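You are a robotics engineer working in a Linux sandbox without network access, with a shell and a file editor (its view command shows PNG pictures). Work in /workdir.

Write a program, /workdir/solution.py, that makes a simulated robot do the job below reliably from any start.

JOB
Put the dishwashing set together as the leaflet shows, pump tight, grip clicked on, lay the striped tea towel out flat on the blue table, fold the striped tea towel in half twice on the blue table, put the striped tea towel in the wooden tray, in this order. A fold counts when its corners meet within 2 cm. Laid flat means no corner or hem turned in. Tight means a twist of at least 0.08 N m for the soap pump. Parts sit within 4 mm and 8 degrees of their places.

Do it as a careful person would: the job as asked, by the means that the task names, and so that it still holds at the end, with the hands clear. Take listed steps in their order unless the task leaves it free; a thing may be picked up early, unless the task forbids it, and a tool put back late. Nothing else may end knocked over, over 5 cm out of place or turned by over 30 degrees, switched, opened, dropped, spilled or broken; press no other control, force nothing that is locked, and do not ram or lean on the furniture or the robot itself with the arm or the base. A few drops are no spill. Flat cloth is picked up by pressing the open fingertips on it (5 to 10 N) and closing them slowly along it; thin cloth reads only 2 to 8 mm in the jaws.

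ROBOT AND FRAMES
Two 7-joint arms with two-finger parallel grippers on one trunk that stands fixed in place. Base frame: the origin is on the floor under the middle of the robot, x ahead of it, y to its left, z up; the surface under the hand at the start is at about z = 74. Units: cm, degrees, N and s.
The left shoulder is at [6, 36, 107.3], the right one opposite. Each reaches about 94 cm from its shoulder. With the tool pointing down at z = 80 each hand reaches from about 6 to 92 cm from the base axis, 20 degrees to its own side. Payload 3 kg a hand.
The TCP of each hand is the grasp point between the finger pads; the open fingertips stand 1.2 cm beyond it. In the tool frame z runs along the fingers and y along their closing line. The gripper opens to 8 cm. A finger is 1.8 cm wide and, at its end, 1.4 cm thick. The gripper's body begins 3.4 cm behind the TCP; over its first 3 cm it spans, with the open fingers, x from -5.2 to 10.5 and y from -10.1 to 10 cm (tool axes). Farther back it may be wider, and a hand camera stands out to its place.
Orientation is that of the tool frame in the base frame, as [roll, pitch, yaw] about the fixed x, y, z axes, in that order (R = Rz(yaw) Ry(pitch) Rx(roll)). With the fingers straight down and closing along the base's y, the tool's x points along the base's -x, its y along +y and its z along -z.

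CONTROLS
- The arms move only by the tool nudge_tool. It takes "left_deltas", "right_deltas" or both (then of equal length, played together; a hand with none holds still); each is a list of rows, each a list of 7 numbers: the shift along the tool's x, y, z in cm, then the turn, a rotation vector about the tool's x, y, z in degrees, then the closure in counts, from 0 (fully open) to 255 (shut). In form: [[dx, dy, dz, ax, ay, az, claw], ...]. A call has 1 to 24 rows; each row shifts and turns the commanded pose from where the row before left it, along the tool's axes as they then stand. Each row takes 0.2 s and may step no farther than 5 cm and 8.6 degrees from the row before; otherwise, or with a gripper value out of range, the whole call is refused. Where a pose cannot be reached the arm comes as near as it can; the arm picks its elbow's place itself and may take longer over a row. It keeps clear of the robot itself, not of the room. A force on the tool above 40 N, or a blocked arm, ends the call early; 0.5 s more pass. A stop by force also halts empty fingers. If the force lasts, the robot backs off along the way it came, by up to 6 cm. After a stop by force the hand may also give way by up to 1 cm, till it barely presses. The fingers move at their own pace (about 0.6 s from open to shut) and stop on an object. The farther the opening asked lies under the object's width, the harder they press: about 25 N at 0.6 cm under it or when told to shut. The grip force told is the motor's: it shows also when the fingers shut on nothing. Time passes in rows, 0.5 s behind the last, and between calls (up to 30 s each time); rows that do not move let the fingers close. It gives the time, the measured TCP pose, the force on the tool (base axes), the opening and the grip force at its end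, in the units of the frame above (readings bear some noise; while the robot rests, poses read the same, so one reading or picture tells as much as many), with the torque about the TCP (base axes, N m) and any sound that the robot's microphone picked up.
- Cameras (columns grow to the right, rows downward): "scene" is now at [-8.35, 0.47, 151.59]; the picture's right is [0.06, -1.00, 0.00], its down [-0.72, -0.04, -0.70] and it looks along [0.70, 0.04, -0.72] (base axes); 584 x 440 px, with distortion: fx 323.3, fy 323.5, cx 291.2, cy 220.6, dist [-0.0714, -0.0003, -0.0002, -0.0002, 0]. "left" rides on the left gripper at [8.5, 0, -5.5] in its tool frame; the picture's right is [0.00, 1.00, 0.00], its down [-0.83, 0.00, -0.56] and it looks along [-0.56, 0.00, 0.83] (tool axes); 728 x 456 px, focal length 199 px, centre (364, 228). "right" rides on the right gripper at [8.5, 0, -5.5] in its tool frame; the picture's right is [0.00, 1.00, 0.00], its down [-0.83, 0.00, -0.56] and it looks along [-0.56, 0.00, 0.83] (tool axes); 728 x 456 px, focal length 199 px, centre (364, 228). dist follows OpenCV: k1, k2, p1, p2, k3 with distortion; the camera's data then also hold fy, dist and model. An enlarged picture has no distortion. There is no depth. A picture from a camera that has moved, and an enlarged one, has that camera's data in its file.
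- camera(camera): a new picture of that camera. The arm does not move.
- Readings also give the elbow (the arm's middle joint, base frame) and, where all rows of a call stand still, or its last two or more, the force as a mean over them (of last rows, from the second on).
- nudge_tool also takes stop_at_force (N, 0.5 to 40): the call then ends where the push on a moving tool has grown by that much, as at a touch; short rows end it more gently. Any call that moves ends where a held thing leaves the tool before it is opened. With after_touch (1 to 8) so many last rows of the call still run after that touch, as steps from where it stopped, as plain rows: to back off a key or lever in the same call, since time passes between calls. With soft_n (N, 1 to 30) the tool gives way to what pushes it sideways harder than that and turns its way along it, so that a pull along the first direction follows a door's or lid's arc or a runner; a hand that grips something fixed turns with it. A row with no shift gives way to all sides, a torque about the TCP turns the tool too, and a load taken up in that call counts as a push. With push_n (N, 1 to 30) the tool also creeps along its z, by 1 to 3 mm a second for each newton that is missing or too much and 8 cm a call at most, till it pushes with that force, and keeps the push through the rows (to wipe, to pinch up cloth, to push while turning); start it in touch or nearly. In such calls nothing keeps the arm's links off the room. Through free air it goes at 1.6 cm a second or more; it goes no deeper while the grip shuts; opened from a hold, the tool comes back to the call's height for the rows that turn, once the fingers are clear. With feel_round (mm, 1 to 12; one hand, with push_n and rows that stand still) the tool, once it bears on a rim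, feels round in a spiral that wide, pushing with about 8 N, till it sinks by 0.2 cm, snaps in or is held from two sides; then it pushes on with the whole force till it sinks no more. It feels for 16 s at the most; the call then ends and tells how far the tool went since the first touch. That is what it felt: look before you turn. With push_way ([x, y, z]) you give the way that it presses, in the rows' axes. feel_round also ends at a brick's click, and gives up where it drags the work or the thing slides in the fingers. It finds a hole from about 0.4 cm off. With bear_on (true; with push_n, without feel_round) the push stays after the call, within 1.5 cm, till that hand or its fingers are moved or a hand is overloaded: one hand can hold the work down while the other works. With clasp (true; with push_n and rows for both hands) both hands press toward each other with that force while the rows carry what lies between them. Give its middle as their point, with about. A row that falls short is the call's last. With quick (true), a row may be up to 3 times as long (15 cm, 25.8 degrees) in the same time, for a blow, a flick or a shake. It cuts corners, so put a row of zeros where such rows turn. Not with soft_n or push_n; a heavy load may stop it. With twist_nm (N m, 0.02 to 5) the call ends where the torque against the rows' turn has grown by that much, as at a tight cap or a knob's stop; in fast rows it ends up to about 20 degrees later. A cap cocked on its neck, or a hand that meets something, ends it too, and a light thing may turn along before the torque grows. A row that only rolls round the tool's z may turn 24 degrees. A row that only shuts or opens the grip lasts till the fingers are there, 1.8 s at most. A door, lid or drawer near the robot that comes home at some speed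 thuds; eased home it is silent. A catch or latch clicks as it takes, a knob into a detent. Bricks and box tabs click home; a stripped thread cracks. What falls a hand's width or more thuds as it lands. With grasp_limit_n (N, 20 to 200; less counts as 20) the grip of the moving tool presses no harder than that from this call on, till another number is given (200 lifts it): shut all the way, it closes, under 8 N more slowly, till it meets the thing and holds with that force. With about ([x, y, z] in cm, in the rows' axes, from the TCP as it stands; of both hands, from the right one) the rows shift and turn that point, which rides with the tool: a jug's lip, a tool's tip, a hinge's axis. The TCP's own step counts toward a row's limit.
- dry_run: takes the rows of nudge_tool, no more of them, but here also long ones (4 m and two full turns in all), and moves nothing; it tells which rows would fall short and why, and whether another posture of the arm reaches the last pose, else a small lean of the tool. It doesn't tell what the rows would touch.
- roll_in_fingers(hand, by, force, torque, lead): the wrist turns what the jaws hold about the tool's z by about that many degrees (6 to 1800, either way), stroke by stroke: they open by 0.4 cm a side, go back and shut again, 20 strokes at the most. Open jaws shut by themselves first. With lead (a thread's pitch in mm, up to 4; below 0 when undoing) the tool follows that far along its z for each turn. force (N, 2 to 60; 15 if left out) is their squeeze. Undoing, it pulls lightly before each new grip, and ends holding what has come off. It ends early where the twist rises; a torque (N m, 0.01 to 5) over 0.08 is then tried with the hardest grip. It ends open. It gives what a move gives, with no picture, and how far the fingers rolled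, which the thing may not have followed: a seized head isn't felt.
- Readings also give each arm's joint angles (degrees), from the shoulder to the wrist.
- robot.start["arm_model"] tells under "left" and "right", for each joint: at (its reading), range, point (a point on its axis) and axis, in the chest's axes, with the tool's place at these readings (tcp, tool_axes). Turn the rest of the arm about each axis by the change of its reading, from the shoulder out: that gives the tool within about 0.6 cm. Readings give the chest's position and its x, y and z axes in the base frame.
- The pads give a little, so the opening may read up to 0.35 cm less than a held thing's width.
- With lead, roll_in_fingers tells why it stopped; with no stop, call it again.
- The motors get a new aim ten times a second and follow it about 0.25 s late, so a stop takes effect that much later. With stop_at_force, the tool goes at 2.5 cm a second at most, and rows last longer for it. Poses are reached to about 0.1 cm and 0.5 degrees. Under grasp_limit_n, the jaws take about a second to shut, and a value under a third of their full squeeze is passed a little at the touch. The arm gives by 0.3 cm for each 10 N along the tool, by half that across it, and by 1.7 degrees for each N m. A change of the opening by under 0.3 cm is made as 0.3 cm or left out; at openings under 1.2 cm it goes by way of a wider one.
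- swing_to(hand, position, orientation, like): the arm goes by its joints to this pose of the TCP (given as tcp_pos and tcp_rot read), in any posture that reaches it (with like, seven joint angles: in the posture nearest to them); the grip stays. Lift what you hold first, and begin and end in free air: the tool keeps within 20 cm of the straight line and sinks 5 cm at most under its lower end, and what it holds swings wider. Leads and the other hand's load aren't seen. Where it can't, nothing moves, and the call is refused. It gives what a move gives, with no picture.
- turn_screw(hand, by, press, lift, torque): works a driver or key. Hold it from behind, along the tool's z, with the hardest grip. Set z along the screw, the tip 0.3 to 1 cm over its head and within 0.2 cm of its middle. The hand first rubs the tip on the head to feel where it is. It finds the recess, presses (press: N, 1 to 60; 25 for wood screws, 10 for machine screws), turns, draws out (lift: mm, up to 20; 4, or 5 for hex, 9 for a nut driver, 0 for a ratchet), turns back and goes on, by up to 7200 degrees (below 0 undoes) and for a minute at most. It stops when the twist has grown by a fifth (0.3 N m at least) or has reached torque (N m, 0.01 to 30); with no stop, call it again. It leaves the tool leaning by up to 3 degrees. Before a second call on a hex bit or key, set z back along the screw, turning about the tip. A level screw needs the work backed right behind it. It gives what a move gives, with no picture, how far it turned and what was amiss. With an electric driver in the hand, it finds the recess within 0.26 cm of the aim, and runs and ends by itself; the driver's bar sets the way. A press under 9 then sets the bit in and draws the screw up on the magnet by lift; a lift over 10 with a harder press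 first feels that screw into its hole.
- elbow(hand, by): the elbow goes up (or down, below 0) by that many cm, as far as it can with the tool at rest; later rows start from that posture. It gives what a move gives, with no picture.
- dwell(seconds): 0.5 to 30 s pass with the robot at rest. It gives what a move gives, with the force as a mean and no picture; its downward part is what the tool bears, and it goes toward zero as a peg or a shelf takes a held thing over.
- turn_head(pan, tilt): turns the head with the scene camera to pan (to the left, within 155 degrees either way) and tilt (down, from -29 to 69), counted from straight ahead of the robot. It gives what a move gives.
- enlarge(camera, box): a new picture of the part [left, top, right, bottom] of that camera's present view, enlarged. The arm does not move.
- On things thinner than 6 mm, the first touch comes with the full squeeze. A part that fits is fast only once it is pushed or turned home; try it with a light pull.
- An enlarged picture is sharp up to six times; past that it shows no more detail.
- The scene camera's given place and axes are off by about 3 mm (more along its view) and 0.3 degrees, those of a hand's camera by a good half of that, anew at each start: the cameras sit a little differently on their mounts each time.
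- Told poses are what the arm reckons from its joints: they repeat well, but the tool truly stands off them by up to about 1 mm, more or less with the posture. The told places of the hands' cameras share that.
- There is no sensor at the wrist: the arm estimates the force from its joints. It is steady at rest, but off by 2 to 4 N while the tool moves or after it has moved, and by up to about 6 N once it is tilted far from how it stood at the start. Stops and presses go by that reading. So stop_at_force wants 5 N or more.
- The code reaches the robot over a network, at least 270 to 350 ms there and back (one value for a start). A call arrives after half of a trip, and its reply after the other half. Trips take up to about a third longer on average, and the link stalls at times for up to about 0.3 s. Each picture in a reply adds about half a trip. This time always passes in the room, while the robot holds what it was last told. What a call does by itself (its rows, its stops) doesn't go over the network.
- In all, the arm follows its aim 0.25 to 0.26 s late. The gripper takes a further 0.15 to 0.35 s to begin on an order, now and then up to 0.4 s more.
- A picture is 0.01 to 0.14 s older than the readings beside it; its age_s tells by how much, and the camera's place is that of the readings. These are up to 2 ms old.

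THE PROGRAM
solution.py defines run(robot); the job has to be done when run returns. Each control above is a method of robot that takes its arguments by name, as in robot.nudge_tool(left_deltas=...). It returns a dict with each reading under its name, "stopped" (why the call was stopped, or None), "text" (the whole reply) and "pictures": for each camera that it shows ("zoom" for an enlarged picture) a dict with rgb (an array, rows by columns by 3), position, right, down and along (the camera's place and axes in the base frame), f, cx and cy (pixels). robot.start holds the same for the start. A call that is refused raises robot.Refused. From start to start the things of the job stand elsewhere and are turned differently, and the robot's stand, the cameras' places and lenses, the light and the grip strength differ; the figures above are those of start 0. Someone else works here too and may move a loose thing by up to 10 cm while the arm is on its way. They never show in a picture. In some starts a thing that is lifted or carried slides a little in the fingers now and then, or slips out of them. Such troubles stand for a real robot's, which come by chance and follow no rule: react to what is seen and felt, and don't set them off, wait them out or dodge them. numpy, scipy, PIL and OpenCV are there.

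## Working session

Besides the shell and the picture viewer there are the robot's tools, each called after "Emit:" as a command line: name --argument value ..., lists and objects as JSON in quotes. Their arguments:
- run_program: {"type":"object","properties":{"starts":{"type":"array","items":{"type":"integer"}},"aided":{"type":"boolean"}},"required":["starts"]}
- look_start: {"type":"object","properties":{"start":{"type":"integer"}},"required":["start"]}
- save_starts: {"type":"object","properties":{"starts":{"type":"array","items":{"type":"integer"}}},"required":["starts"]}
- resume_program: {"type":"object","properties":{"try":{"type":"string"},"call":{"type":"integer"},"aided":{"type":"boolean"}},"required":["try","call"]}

Start 0 reads:
t: 0.0
left_tcp_pos: [45.53, 30.23, 105.12]
left_tcp_rot: [-179.9, 0.0, -179.9]
left_contact_force: [0.0, 0.0, 0.0]
left_ft_torque: [0.0, 0.0, 0.0]
left_grip_width: 8.01
left_gripper_force: 0.0
left_joint angles: [3.9, -24.8, 4.2, 147.2, 2.1, 57.5, 6.7]
left_elbow: [0.21, 35.81, 139.4]
right_tcp_pos: [65.31, -13.32, 103.78]
right_tcp_rot: [-180.0, 0.0, 180.0]
right_contact_force: [0.0, 0.0, 0.0]
right_ft_torque: [0.0, 0.0, 0.0]
right_grip_width: 8.01
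right_gripper_force: 0.1
right_joint angles: [16.4, 16.7, 5.0, 101.3, -1.6, 62.0, 22.0]
right_elbow: [21.99, -30.51, 135.21]
chest position: [-0.01, 0.02, 107.3]
chest axes: [[1.0, -0.0004, 0.0], [0.0004, 1.0, 0.0], [0.0, 0.0, 1.0]]
head pan, tilt: [3.3, 45.8]
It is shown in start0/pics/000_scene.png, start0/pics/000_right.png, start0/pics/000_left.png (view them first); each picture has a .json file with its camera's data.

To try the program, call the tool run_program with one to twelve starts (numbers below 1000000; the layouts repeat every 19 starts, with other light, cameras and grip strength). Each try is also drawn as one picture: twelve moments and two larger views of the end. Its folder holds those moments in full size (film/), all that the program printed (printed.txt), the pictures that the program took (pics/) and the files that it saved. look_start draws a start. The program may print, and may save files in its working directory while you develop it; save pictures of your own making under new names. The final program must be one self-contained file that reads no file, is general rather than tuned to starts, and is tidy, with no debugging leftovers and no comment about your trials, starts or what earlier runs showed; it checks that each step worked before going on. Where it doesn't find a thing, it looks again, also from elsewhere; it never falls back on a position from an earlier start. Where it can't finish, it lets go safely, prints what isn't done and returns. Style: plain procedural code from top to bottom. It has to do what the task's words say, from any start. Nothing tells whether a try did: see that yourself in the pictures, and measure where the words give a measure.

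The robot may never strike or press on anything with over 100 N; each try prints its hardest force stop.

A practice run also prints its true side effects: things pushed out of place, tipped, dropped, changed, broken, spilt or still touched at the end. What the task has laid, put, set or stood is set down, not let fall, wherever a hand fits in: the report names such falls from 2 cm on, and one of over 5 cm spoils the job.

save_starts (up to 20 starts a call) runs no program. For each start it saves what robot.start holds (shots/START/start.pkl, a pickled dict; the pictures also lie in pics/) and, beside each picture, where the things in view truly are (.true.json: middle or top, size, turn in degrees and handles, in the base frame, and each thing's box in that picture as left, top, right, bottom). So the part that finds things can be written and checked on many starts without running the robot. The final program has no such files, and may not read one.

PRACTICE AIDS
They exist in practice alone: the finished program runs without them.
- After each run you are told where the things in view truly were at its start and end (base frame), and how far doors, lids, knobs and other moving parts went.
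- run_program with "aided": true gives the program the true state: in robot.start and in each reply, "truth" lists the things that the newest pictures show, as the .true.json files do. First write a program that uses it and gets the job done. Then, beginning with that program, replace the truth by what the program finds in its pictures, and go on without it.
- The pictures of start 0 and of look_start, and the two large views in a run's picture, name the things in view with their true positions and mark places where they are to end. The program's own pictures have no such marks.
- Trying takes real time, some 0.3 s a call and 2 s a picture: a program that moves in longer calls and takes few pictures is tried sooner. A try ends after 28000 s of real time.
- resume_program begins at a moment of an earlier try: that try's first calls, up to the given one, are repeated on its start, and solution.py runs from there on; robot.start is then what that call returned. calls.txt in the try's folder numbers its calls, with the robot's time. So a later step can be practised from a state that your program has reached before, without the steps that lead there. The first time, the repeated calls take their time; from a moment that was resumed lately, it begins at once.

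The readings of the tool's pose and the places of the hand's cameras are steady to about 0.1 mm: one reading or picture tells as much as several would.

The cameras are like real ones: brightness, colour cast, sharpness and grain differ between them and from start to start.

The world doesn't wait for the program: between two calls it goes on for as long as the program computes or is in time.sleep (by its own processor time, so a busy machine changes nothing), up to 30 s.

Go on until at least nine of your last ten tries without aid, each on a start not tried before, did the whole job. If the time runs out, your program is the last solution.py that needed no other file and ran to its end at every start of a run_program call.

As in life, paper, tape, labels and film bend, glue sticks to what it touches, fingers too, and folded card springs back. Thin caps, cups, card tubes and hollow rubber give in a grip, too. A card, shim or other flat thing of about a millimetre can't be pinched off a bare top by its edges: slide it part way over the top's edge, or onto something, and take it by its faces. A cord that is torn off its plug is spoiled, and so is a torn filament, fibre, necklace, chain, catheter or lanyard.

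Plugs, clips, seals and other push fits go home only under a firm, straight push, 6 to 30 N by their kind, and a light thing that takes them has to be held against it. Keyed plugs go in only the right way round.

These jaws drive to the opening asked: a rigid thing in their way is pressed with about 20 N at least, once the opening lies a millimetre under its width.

```bash
cd /workdir; ls -laR . | head -50; cat start0/pics/*.json; nproc; free -g; python3 -c "import cv2, scipy, numpy; print(cv2.__version__, scipy.__version__, numpy.__version__)"; pip list 2>/dev/null
```

```text
.:
total 16
drwxr-xr-x  4 agent agent 4096 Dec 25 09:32 .
drwxr-xr-x 22 root  root  4096 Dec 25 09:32 ..
drwxr-xr-x  2 agent agent 4096 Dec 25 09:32 pics
drwxr-xr-x  3 agent agent 4096 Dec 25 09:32 start0

./pics:
total 8
drwxr-xr-x 2 agent agent 4096 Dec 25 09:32 .
drwxr-xr-x 4 agent agent 4096 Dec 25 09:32 ..

./start0:
total 12
drwxr-xr-x 3 agent agent 4096 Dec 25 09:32 .
drwxr-xr-x 4 agent agent 4096 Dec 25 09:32 ..
drwxr-xr-x 2 agent agent 4096 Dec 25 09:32 pics

./start0/pics:
total 1324
drwxr-xr-x 2 agent agent   4096 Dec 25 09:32 .
drwxr-xr-x 3 agent agent   4096 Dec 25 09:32 ..
-rw-r--r-- 1 agent agent    193 Jan  1  1970 000_left.json
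-rw-r--r-- 1 agent agent 460636 Jan  1  1970 000_left.png
-rw-r--r-- 1 agent agent    194 Jan  1  1970 000_right.json
-rw-r--r-- 1 agent agent 515679 Jan  1  1970 000_right.png
-rw-r--r-- 1 agent agent    275 Jan  1  1970 000_scene.json
-rw-r--r-- 1 agent agent 355213 Jan  1  1970 000_scene.png
{"position": [37.1, 30.2, 110.51], "right": [-0.0011, 1.0, -0.0021], "down": [0.8266, 0.0021, 0.5629], "along": [0.5629, -0.0011, -0.8266], "f": 198.9, "cx": 364.0, "cy": 228.0, "age_s": 0.092}{"position": [56.88, -13.27, 109.23], "right": [0.0009, 1.0, -0.0008], "down": [0.8271, -0.0004, 0.562], "along": [0.562, -0.0012, -0.8271], "f": 198.9, "cx": 364.0, "cy": 228.0, "age_s": 0.095}{"position": [-8.35, 0.47, 151.59], "right": [0.0577, -0.9983, 0.0], "down": [-0.7158, -0.0414, -0.6971], "along": [0.696, 0.0402, -0.7169], "f": 323.3, "cx": 291.2, "cy": 220.6, "fy": 323.5, "dist": [-0.0714, -0.0003, -0.0002, -0.0002, 0], "model": "radial", "age_s": 0.076}2
               total        used        free      shared  buff/cache   available
Mem:               3           0           3           0           0           3
Swap:              0           0           0
4.12.0 1.16.1 2.3.5
```

View /workdir/start0/pics/000_scene.png

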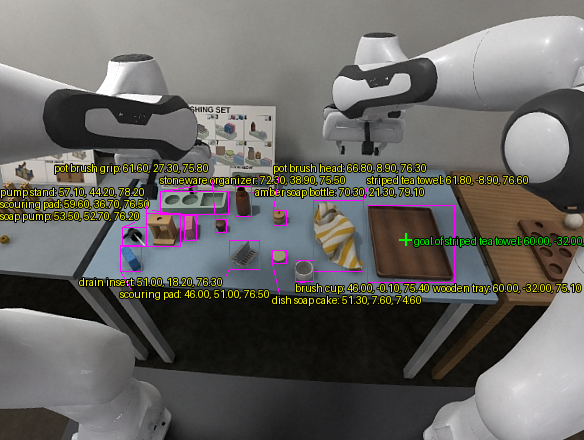

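View /workdir/start0/pics/000_right.png

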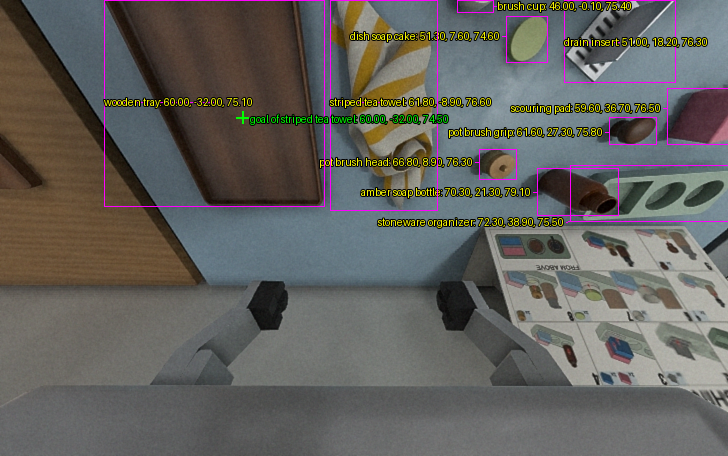

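View /workdir/start0/pics/000_left.png

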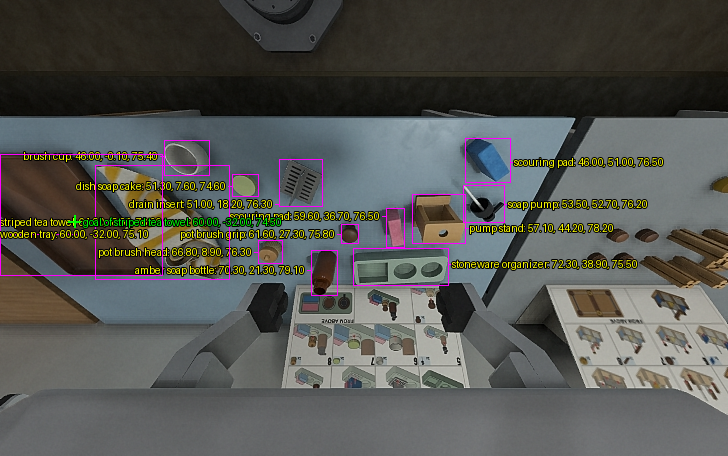

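Emit:
save_starts --starts '[0,1,2,3,4,5,6,7,8,9,10,11,12,13,14,15,16,17,18]'

```text
shots/0: start.pkl, pics/000_scene.true.json, pics/000_right.true.json, pics/000_left.true.json
shots/1: start.pkl, pics/000_scene.true.json, pics/000_right.true.json, pics/000_left.true.json
shots/2: start.pkl, pics/000_scene.true.json, pics/000_right.true.json, pics/000_left.true.json
shots/3: start.pkl, pics/000_scene.true.json, pics/000_right.true.json, pics/000_left.true.json
shots/4: start.pkl, pics/000_scene.true.json, pics/000_right.true.json, pics/000_left.true.json
shots/5: start.pkl, pics/000_scene.true.json, pics/000_right.true.json, pics/000_left.true.json
shots/6: start.pkl, pics/000_scene.true.json, pics/000_right.true.json, pics/000_left.true.json
shots/7: start.pkl, pics/000_scene.true.json, pics/000_right.true.json, pics/000_left.true.json
shots/8: start.pkl, pics/000_scene.true.json, pics/000_right.true.json, pics/000_left.true.json
shots/9: start.pkl, pics/000_scene.true.json, pics/000_right.true.json, pics/000_left.true.json
shots/10: start.pkl, pics/000_scene.true.json, pics/000_right.true.json, pics/000_left.true.json
shots/11: start.pkl, pics/000_scene.true.json, pics/000_right.true.json, pics/000_left.true.json
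shots/12: start.pkl, pics/000_scene.true.json, pics/000_right.true.json, pics/000_left.true.json
shots/13: start.pkl, pics/000_scene.true.json, pics/000_right.true.json, pics/000_left.true.json
shots/14: start.pkl, pics/000_scene.true.json, pics/000_right.true.json, pics/000_left.true.json
shots/15: start.pkl, pics/000_scene.true.json, pics/000_right.true.json, pics/000_left.true.json
shots/16: start.pkl, pics/000_scene.true.json, pics/000_right.true.json, pics/000_left.true.json
shots/17: start.pkl, pics/000_scene.true.json, pics/000_right.true.json, pics/000_left.true.json
shots/18: start.pkl, pics/000_scene.true.json, pics/000_right.true.json, pics/000_left.true.json
```

```bash
cd /workdir; ls -R shots | head -30; cat shots/0/pics/*scene*.true.json; which python3 gcc; python3 --version; python3 -c "import mujoco" ; python3 -c "import torch"; python3 -c "import sklearn"; python3 -c "import matplotlib"; python3 -c "import skimage"
```

```text
shots:
0
1
10
11
12
13
14
15
16
17
18
2
3
4
5
6
7
8
9

shots/0:
pics
start.pkl

shots/0/pics:
000_left.json
000_left.png
000_left.true.json
000_right.json
{"time_s": 0.0, "things": [{"name": "stoneware organizer", "centre": [72.3, 38.9, 75.5], "size": [22.0, 8.4, 3.0], "yaw": -86.0, "tilt": 0, "foot_top_z": [74.0, 77.0], "box": [160, 191, 228, 214]}, {"name": "drain insert", "centre": [51.0, 18.2, 76.3], "size": [7.0, 6.4, 4.6], "yaw": 153.0, "tilt": 0, "foot_top_z": [74.0, 78.6], "box": [229, 240, 259, 269]}, {"name": "scouring pad", "centre": [46.0, 51.0, 76.5], "size": [6.4, 2.5, 5.0], "yaw": -134.0, "tilt": 0, "foot_top_z": [74.0, 79.0], "box": [120, 245, 141, 271]}, {"name": "scouring pad", "centre": [59.6, 36.7, 76.5], "size": [6.4, 2.5, 5.0], "yaw": 12.0, "tilt": 0, "foot_top_z": [74.0, 79.0], "box": [184, 215, 196, 240]},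 {"name": "amber soap bottle", "centre": [70.3, 21.3, 79.1], "size": [4.8, 4.8, 10.2], "yaw": 14.0, "tilt": 0, "foot_top_z": [74.0, 84.2], "box": [235, 186, 251, 216]}, {"name": "brush cup", "centre": [46.0, -0.1, 75.4], "size": [5.2, 5.2, 2.9], "yaw": 93.0, "tilt": 0, "foot_top_z": [74.0, 76.9], "box": [295, 260, 313, 281]}, {"name": "dish soap cake", "centre": [51.3, 7.6, 74.6], "size": [4.2, 4.2, 1.2], "yaw": 22.0, "tilt": 0, "foot_top_z": [74.0, 75.2], "box": [272, 250, 286, 263]}, {"name": "pot brush head", "centre": [66.8, 8.9, 76.3], "size": [4.2, 4.2, 4.6], "yaw": 142.0, "tilt": 0, "foot_top_z": [74.0, 78.6], "box": [273, 210, 286, 225]}, {"name": "soap pump", "centre": [53.5, 52.7, 76.2], "size": [3.6, 5.4, 12.0], "yaw": 91.0, "tilt": 102, "foot_top_z": [72.7, 79.7], "box": [122, 227, 146, 246]}, {"name": "pot brush grip", "centre": [61.6, 27.3, 75.8], "size": [3.6, 3.6, 3.7], "yaw": 153.0, "tilt": 0, "foot_top_z": [74.0, 77.7], "box": [215, 219, 226, 232]}, {"name": "striped tea towel", "centre": [61.8, -8.9, 76.6], "corners": [[47.5, -16.6, 74.2], [75.6, -5.8, 75.5], [75.6, -5.8, 75.5], [51.0, -6.3, 77.6]], "top_z": 81.6, "own_corners": [[64.7, -10.4, 74.1], [75.6, -5.8, 75.5], [60.9, -2.7, 77.4], [51.1, -17.7, 74.1]], "lies_open": 0.18, "box": [313, 200, 363, 271]}, {"name": "blue table", "top": [69.9, 5.0, 74.0], "size": [118.0, 57.8], "yaw": -90.0}, {"name": "tray", "top": [60.0, -32.0, 74.5], "size": [21.0, 28.0], "yaw": -90.0}, {"name": "pump stand", "centre": [57.1, 44.2, 78.2], "size": [6.8, 7.2, 8.5], "yaw": -88.0, "tilt": 0, "foot_top_z": [74.0, 82.5], "box": [146, 213, 180, 246]}, {"name": "wooden tray", "centre": [60.0, -32.0, 75.1], "size": [22.0, 29.0, 2.2], "yaw": -90.0, "tilt": 0, "foot_top_z": [74.0, 76.2], "box": [367, 205, 454, 282]}]}/bin/python3
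Python 3.13.15which: no gcc in (/usr/local/sbin:/usr/local/bin:/usr/sbin:/usr/bin:/sbin:/bin)
Traceback (most recent call last):
  File "<string>", line 1, in <module>
    import torch
ModuleNotFoundError: No module named 'torch'
Traceback (most recent call last):
  File "<string>", line 1, in <module>
    import sklearn
ModuleNotFoundError: No module named 'sklearn'
Traceback (most recent call last):
  File "<string>", line 1, in <module>
    import matplotlib
ModuleNotFoundError: No module named 'matplotlib'
Traceback (most recent call last):
  File "<string>", line 1, in <module>
    import skimage
ModuleNotFoundError: No module named 'skimage'
```

```bash
cd /workdir; cat > tools.py <<'E'
import pickle, json, numpy as np, cv2, glob
def truth(s):
    out={}
    for c in ('scene','left','right'):
        seen={}
        for t in json.load(open(f'/workdir/shots/{s}/pics/000_{c}.true.json'))['things']:
            k=t['name']; 
            key=(k,tuple(t.get('centre',t.get('top'))))
            out[key]=t
    return list(out.values())
def sheet(files,out,cols=3,scale=1.0):
    ims=[cv2.imread(f) if isinstance(f,str) else f for f in files]
    ims=[cv2.resize(i,None,fx=scale,fy=scale,interpolation=cv2.INTER_AREA if scale<1 else cv2.INTER_CUBIC) for i in ims]
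    h=max(i.shape[0] for i in ims); w=max(i.shape[1] for i in ims)
    rows=(len(ims)+cols-1)//cols
    S=np.zeros((rows*h,cols*w,3),np.uint8)
    for k,i in enumerate(ims):
        S[k//cols*h:k//cols*h+i.shape[0],k%cols*w:k%cols*w+i.shape[1]]=i
    cv2.imwrite(out,S)
E
python3 -c "
from tools import *
s=pickle.load(open('shots/0/start.pkl','rb'))
for k,v in s.items():
    if k!='pictures': print(k,v)
print({k:{a:b for a,b in v.items() if a!='rgb'} for k,v in s['pictures'].items()})
sheet([cv2.imread(f'shots/{i}/pics/000_scene.png')[60:340] for i in range(0,12)],'v.png',3)
"

```

```text
stopped None
text t: 0.0
left_tcp_pos: [45.53, 30.23, 105.12]
left_tcp_rot: [-179.9, 0.0, -179.9]
left_contact_force: [0.0, 0.0, 0.0]
left_ft_torque: [0.0, 0.0, 0.0]
left_grip_width: 8.01
left_gripper_force: 0.0
left_joint angles: [3.9, -24.8, 4.2, 147.2, 2.1, 57.5, 6.7]
left_elbow: [0.21, 35.81, 139.4]
right_tcp_pos: [65.31, -13.32, 103.78]
right_tcp_rot: [-180.0, 0.0, 180.0]
right_contact_force: [0.0, 0.0, 0.0]
right_ft_torque: [0.0, 0.0, 0.0]
right_grip_width: 8.01
right_gripper_force: 0.1
right_joint angles: [16.4, 16.7, 5.0, 101.3, -1.6, 62.0, 22.0]
right_elbow: [21.99, -30.51, 135.21]
chest position: [-0.01, 0.02, 107.3]
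chest axes: [[1.0, -0.0004, 0.0], [0.0004, 1.0, 0.0], [0.0, 0.0, 1.0]]
head pan, tilt: [3.3, 45.8]
t 0.0
left_tcp_pos [45.53, 30.23, 105.12]
left_tcp_rot [-179.9, 0.0, -179.9]
left_contact_force [0.0, 0.0, 0.0]
left_ft_torque [0.0, 0.0, 0.0]
left_grip_width 8.01
left_gripper_force 0.0
left_joint angles [3.9, -24.8, 4.2, 147.2, 2.1, 57.5, 6.7]
left_elbow [0.21, 35.81, 139.4]
right_tcp_pos [65.31, -13.32, 103.78]
right_tcp_rot [-180.0, 0.0, 180.0]
right_contact_force [0.0, 0.0, 0.0]
right_ft_torque [0.0, 0.0, 0.0]
right_grip_width 8.01
right_gripper_force 0.1
right_joint angles [16.4, 16.7, 5.0, 101.3, -1.6, 62.0, 22.0]
right_elbow [21.99, -30.51, 135.21]
chest position [-0.01, 0.02, 107.3]
chest axes [[1.0, -0.0004, 0.0], [0.0004, 1.0, 0.0], [0.0, 0.0, 1.0]]
head pan, tilt [3.3, 45.8]
arm_model {'left': {'at': [3.93, -24.79, 4.16, 147.15, 2.12, 57.54, 6.67], 'range': [[-164.0, 164.0], [-99.0, 99.0], [-164.0, 164.0], [6.0, 174.0], [-164.0, 164.0], [-33.0, 179.0], [-209.0, 119.0]], 'point': [[6.0, 36.0, 0.0], [6.0, 36.0, 0.0], [-7.22, 36.91, 28.69], [0.19, 35.8, 32.14], [36.75, 31.27, 18.52], [36.75, 31.27, 18.52], [45.5, 30.25, 7.83]], 'axis': [[0.0, 0.0, -1.0], [0.0686, 0.9976, 0.0], [0.4183, -0.0288, -0.9078], [0.1341, 0.9905, 0.0304], [-0.8387, 0.0971, 0.5359], [0.1144, 0.9934, -0.0009], [-0.0008, 0.001, 1.0]], 'slides': [False, False, False, False, False, False, False], 'tcp': [45.51, 30.24, -2.17], 'tool_axes': [[-1.0, -0.0018, -0.0008], [-0.0018, 1.0, -0.001], [0.0008, -0.001, -1.0]]}, 'right': {'at': [16.39, 16.7, 5.04, 101.33, -1.62, 62.04, 22.0], 'range': [[-164.0, 164.0], [-99.0, 99.0], [-164.0, 164.0], [6.0, 174.0], [-164.0, 164.0], [-33.0, 179.0], [-209.0, 119.0]], 'point': [[6.0, -36.0, 0.0], [6.0, -36.0, 0.0], [14.71, -33.44, 30.27], [22.06, -30.52, 27.91], [57.18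, -16.59, 17.19], [57.18, -16.59, 17.19], [65.34, -13.3, 6.49]], 'axis': [[0.0, 0.0, 1.0], [-0.2822, 0.9594, 0.0], [0.2757, 0.0811, 0.9578], [-0.3619, 0.9319, 0.0253], [0.819, 0.3307, -0.4689], [-0.3743, 0.9273, 0.0002], [-0.0001, 0.0002, -1.0]], 'slides': [False, False, False, False, False, False, False], 'tcp': [65.34, -13.29, -3.51], 'tool_axes': [[-1.0, 0.0004, 0.0001], [0.0004, 1.0, 0.0002], [-0.0001, 0.0002, -1.0]]}}
{'scene': {'position': array([ -8.35,   0.47, 151.59]), 'right': array([ 0.0577, -0.9983,  0.    ]), 'down': array([-0.7158, -0.0414, -0.6971]), 'along': array([ 0.696 ,  0.0402, -0.7169]), 'f': 323.3, 'cx': 291.2, 'cy': 220.6, 'fy': 323.5, 'dist': array([-0.0714, -0.0003, -0.0002, -0.0002,  0.    ]), 'model': 'radial', 'age_s': 0.076}, 'right': {'position': array([ 56.88, -13.27, 109.23]), 'right': array([ 9.e-04,  1.e+00, -8.e-04]), 'down': array([ 8.271e-01, -4.000e-04,  5.620e-01]), 'along': array([ 0.562 , -0.0012, -0.8271]), 'f': 198.9, 'cx': 364.0, 'cy': 228.0, 'age_s': 0.095}, 'left': {'position': array([ 37.1 ,  30.2 , 110.51]), 'right': array([-0.0011,  1.    , -0.0021]), 'down': array([0.8266, 0.0021, 0.5629]), 'along': array([ 0.5629, -0.0011, -0.8266]), 'f': 198.9, 'cx': 364.0, 'cy': 228.0, 'age_s': 0.092}}
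```

View /workdir/v.png

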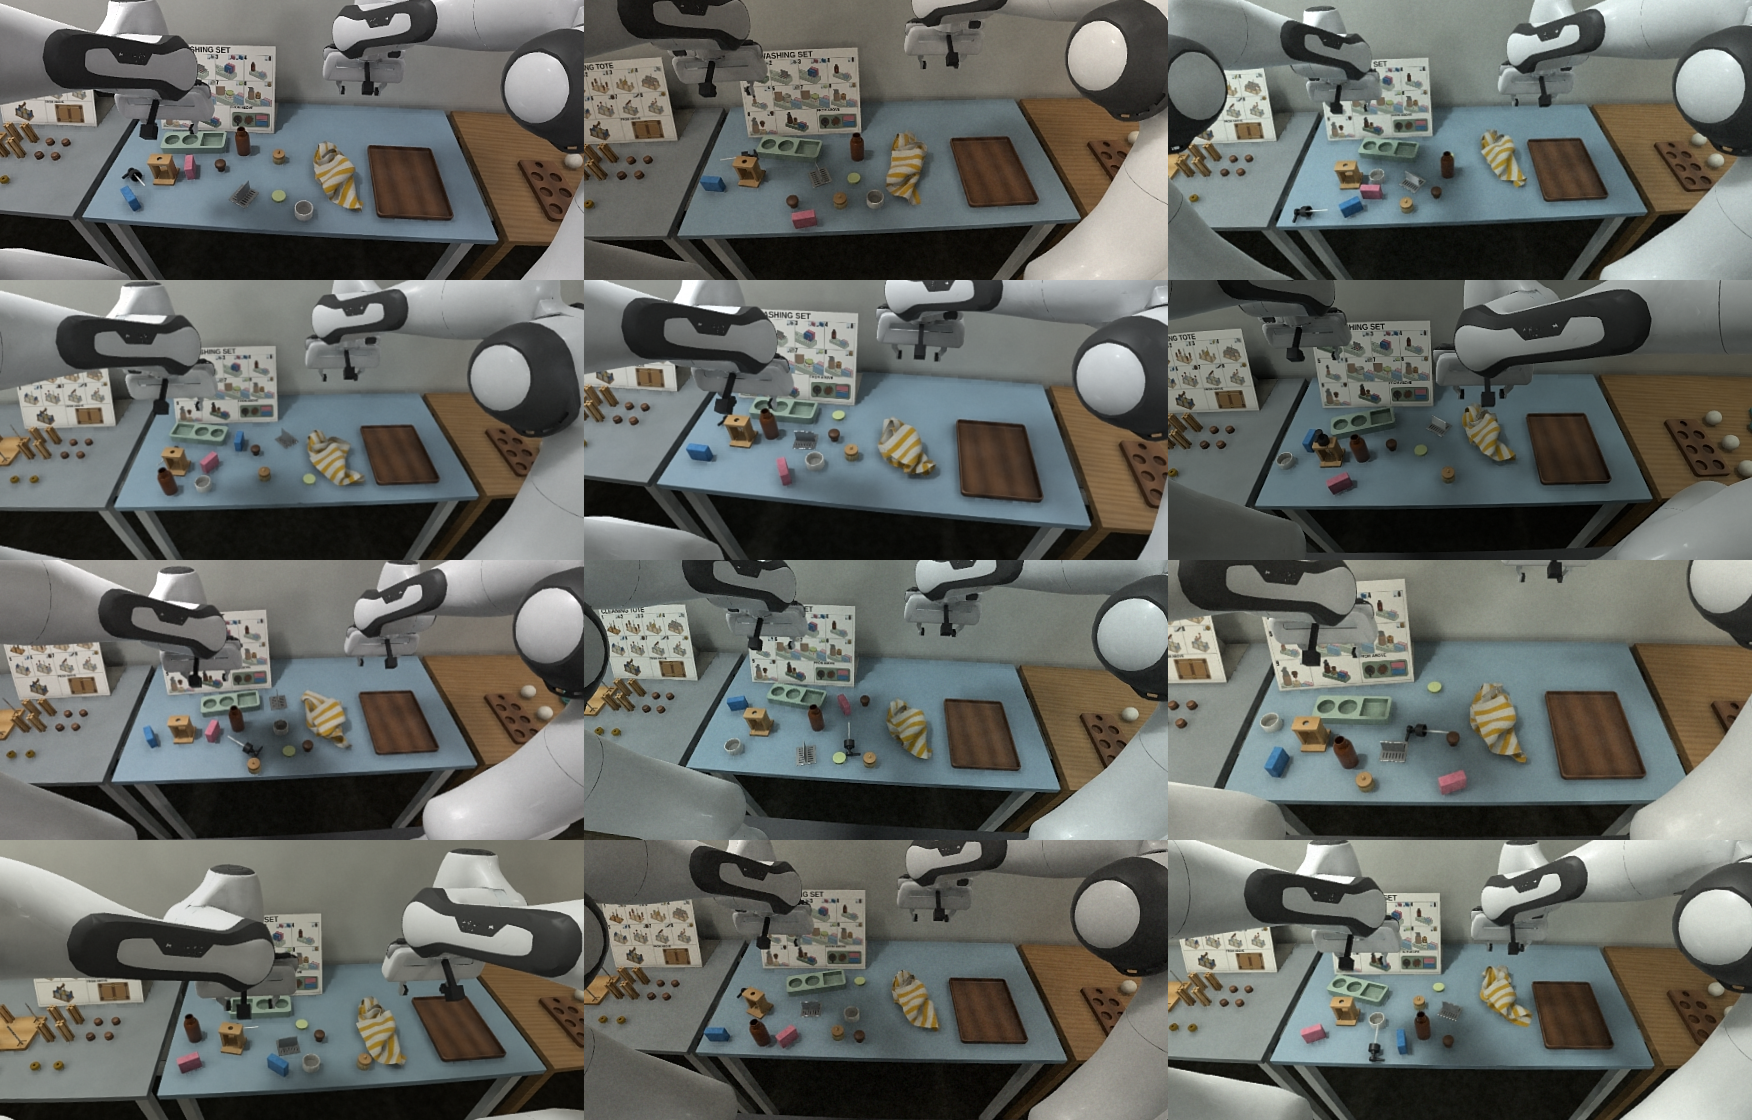

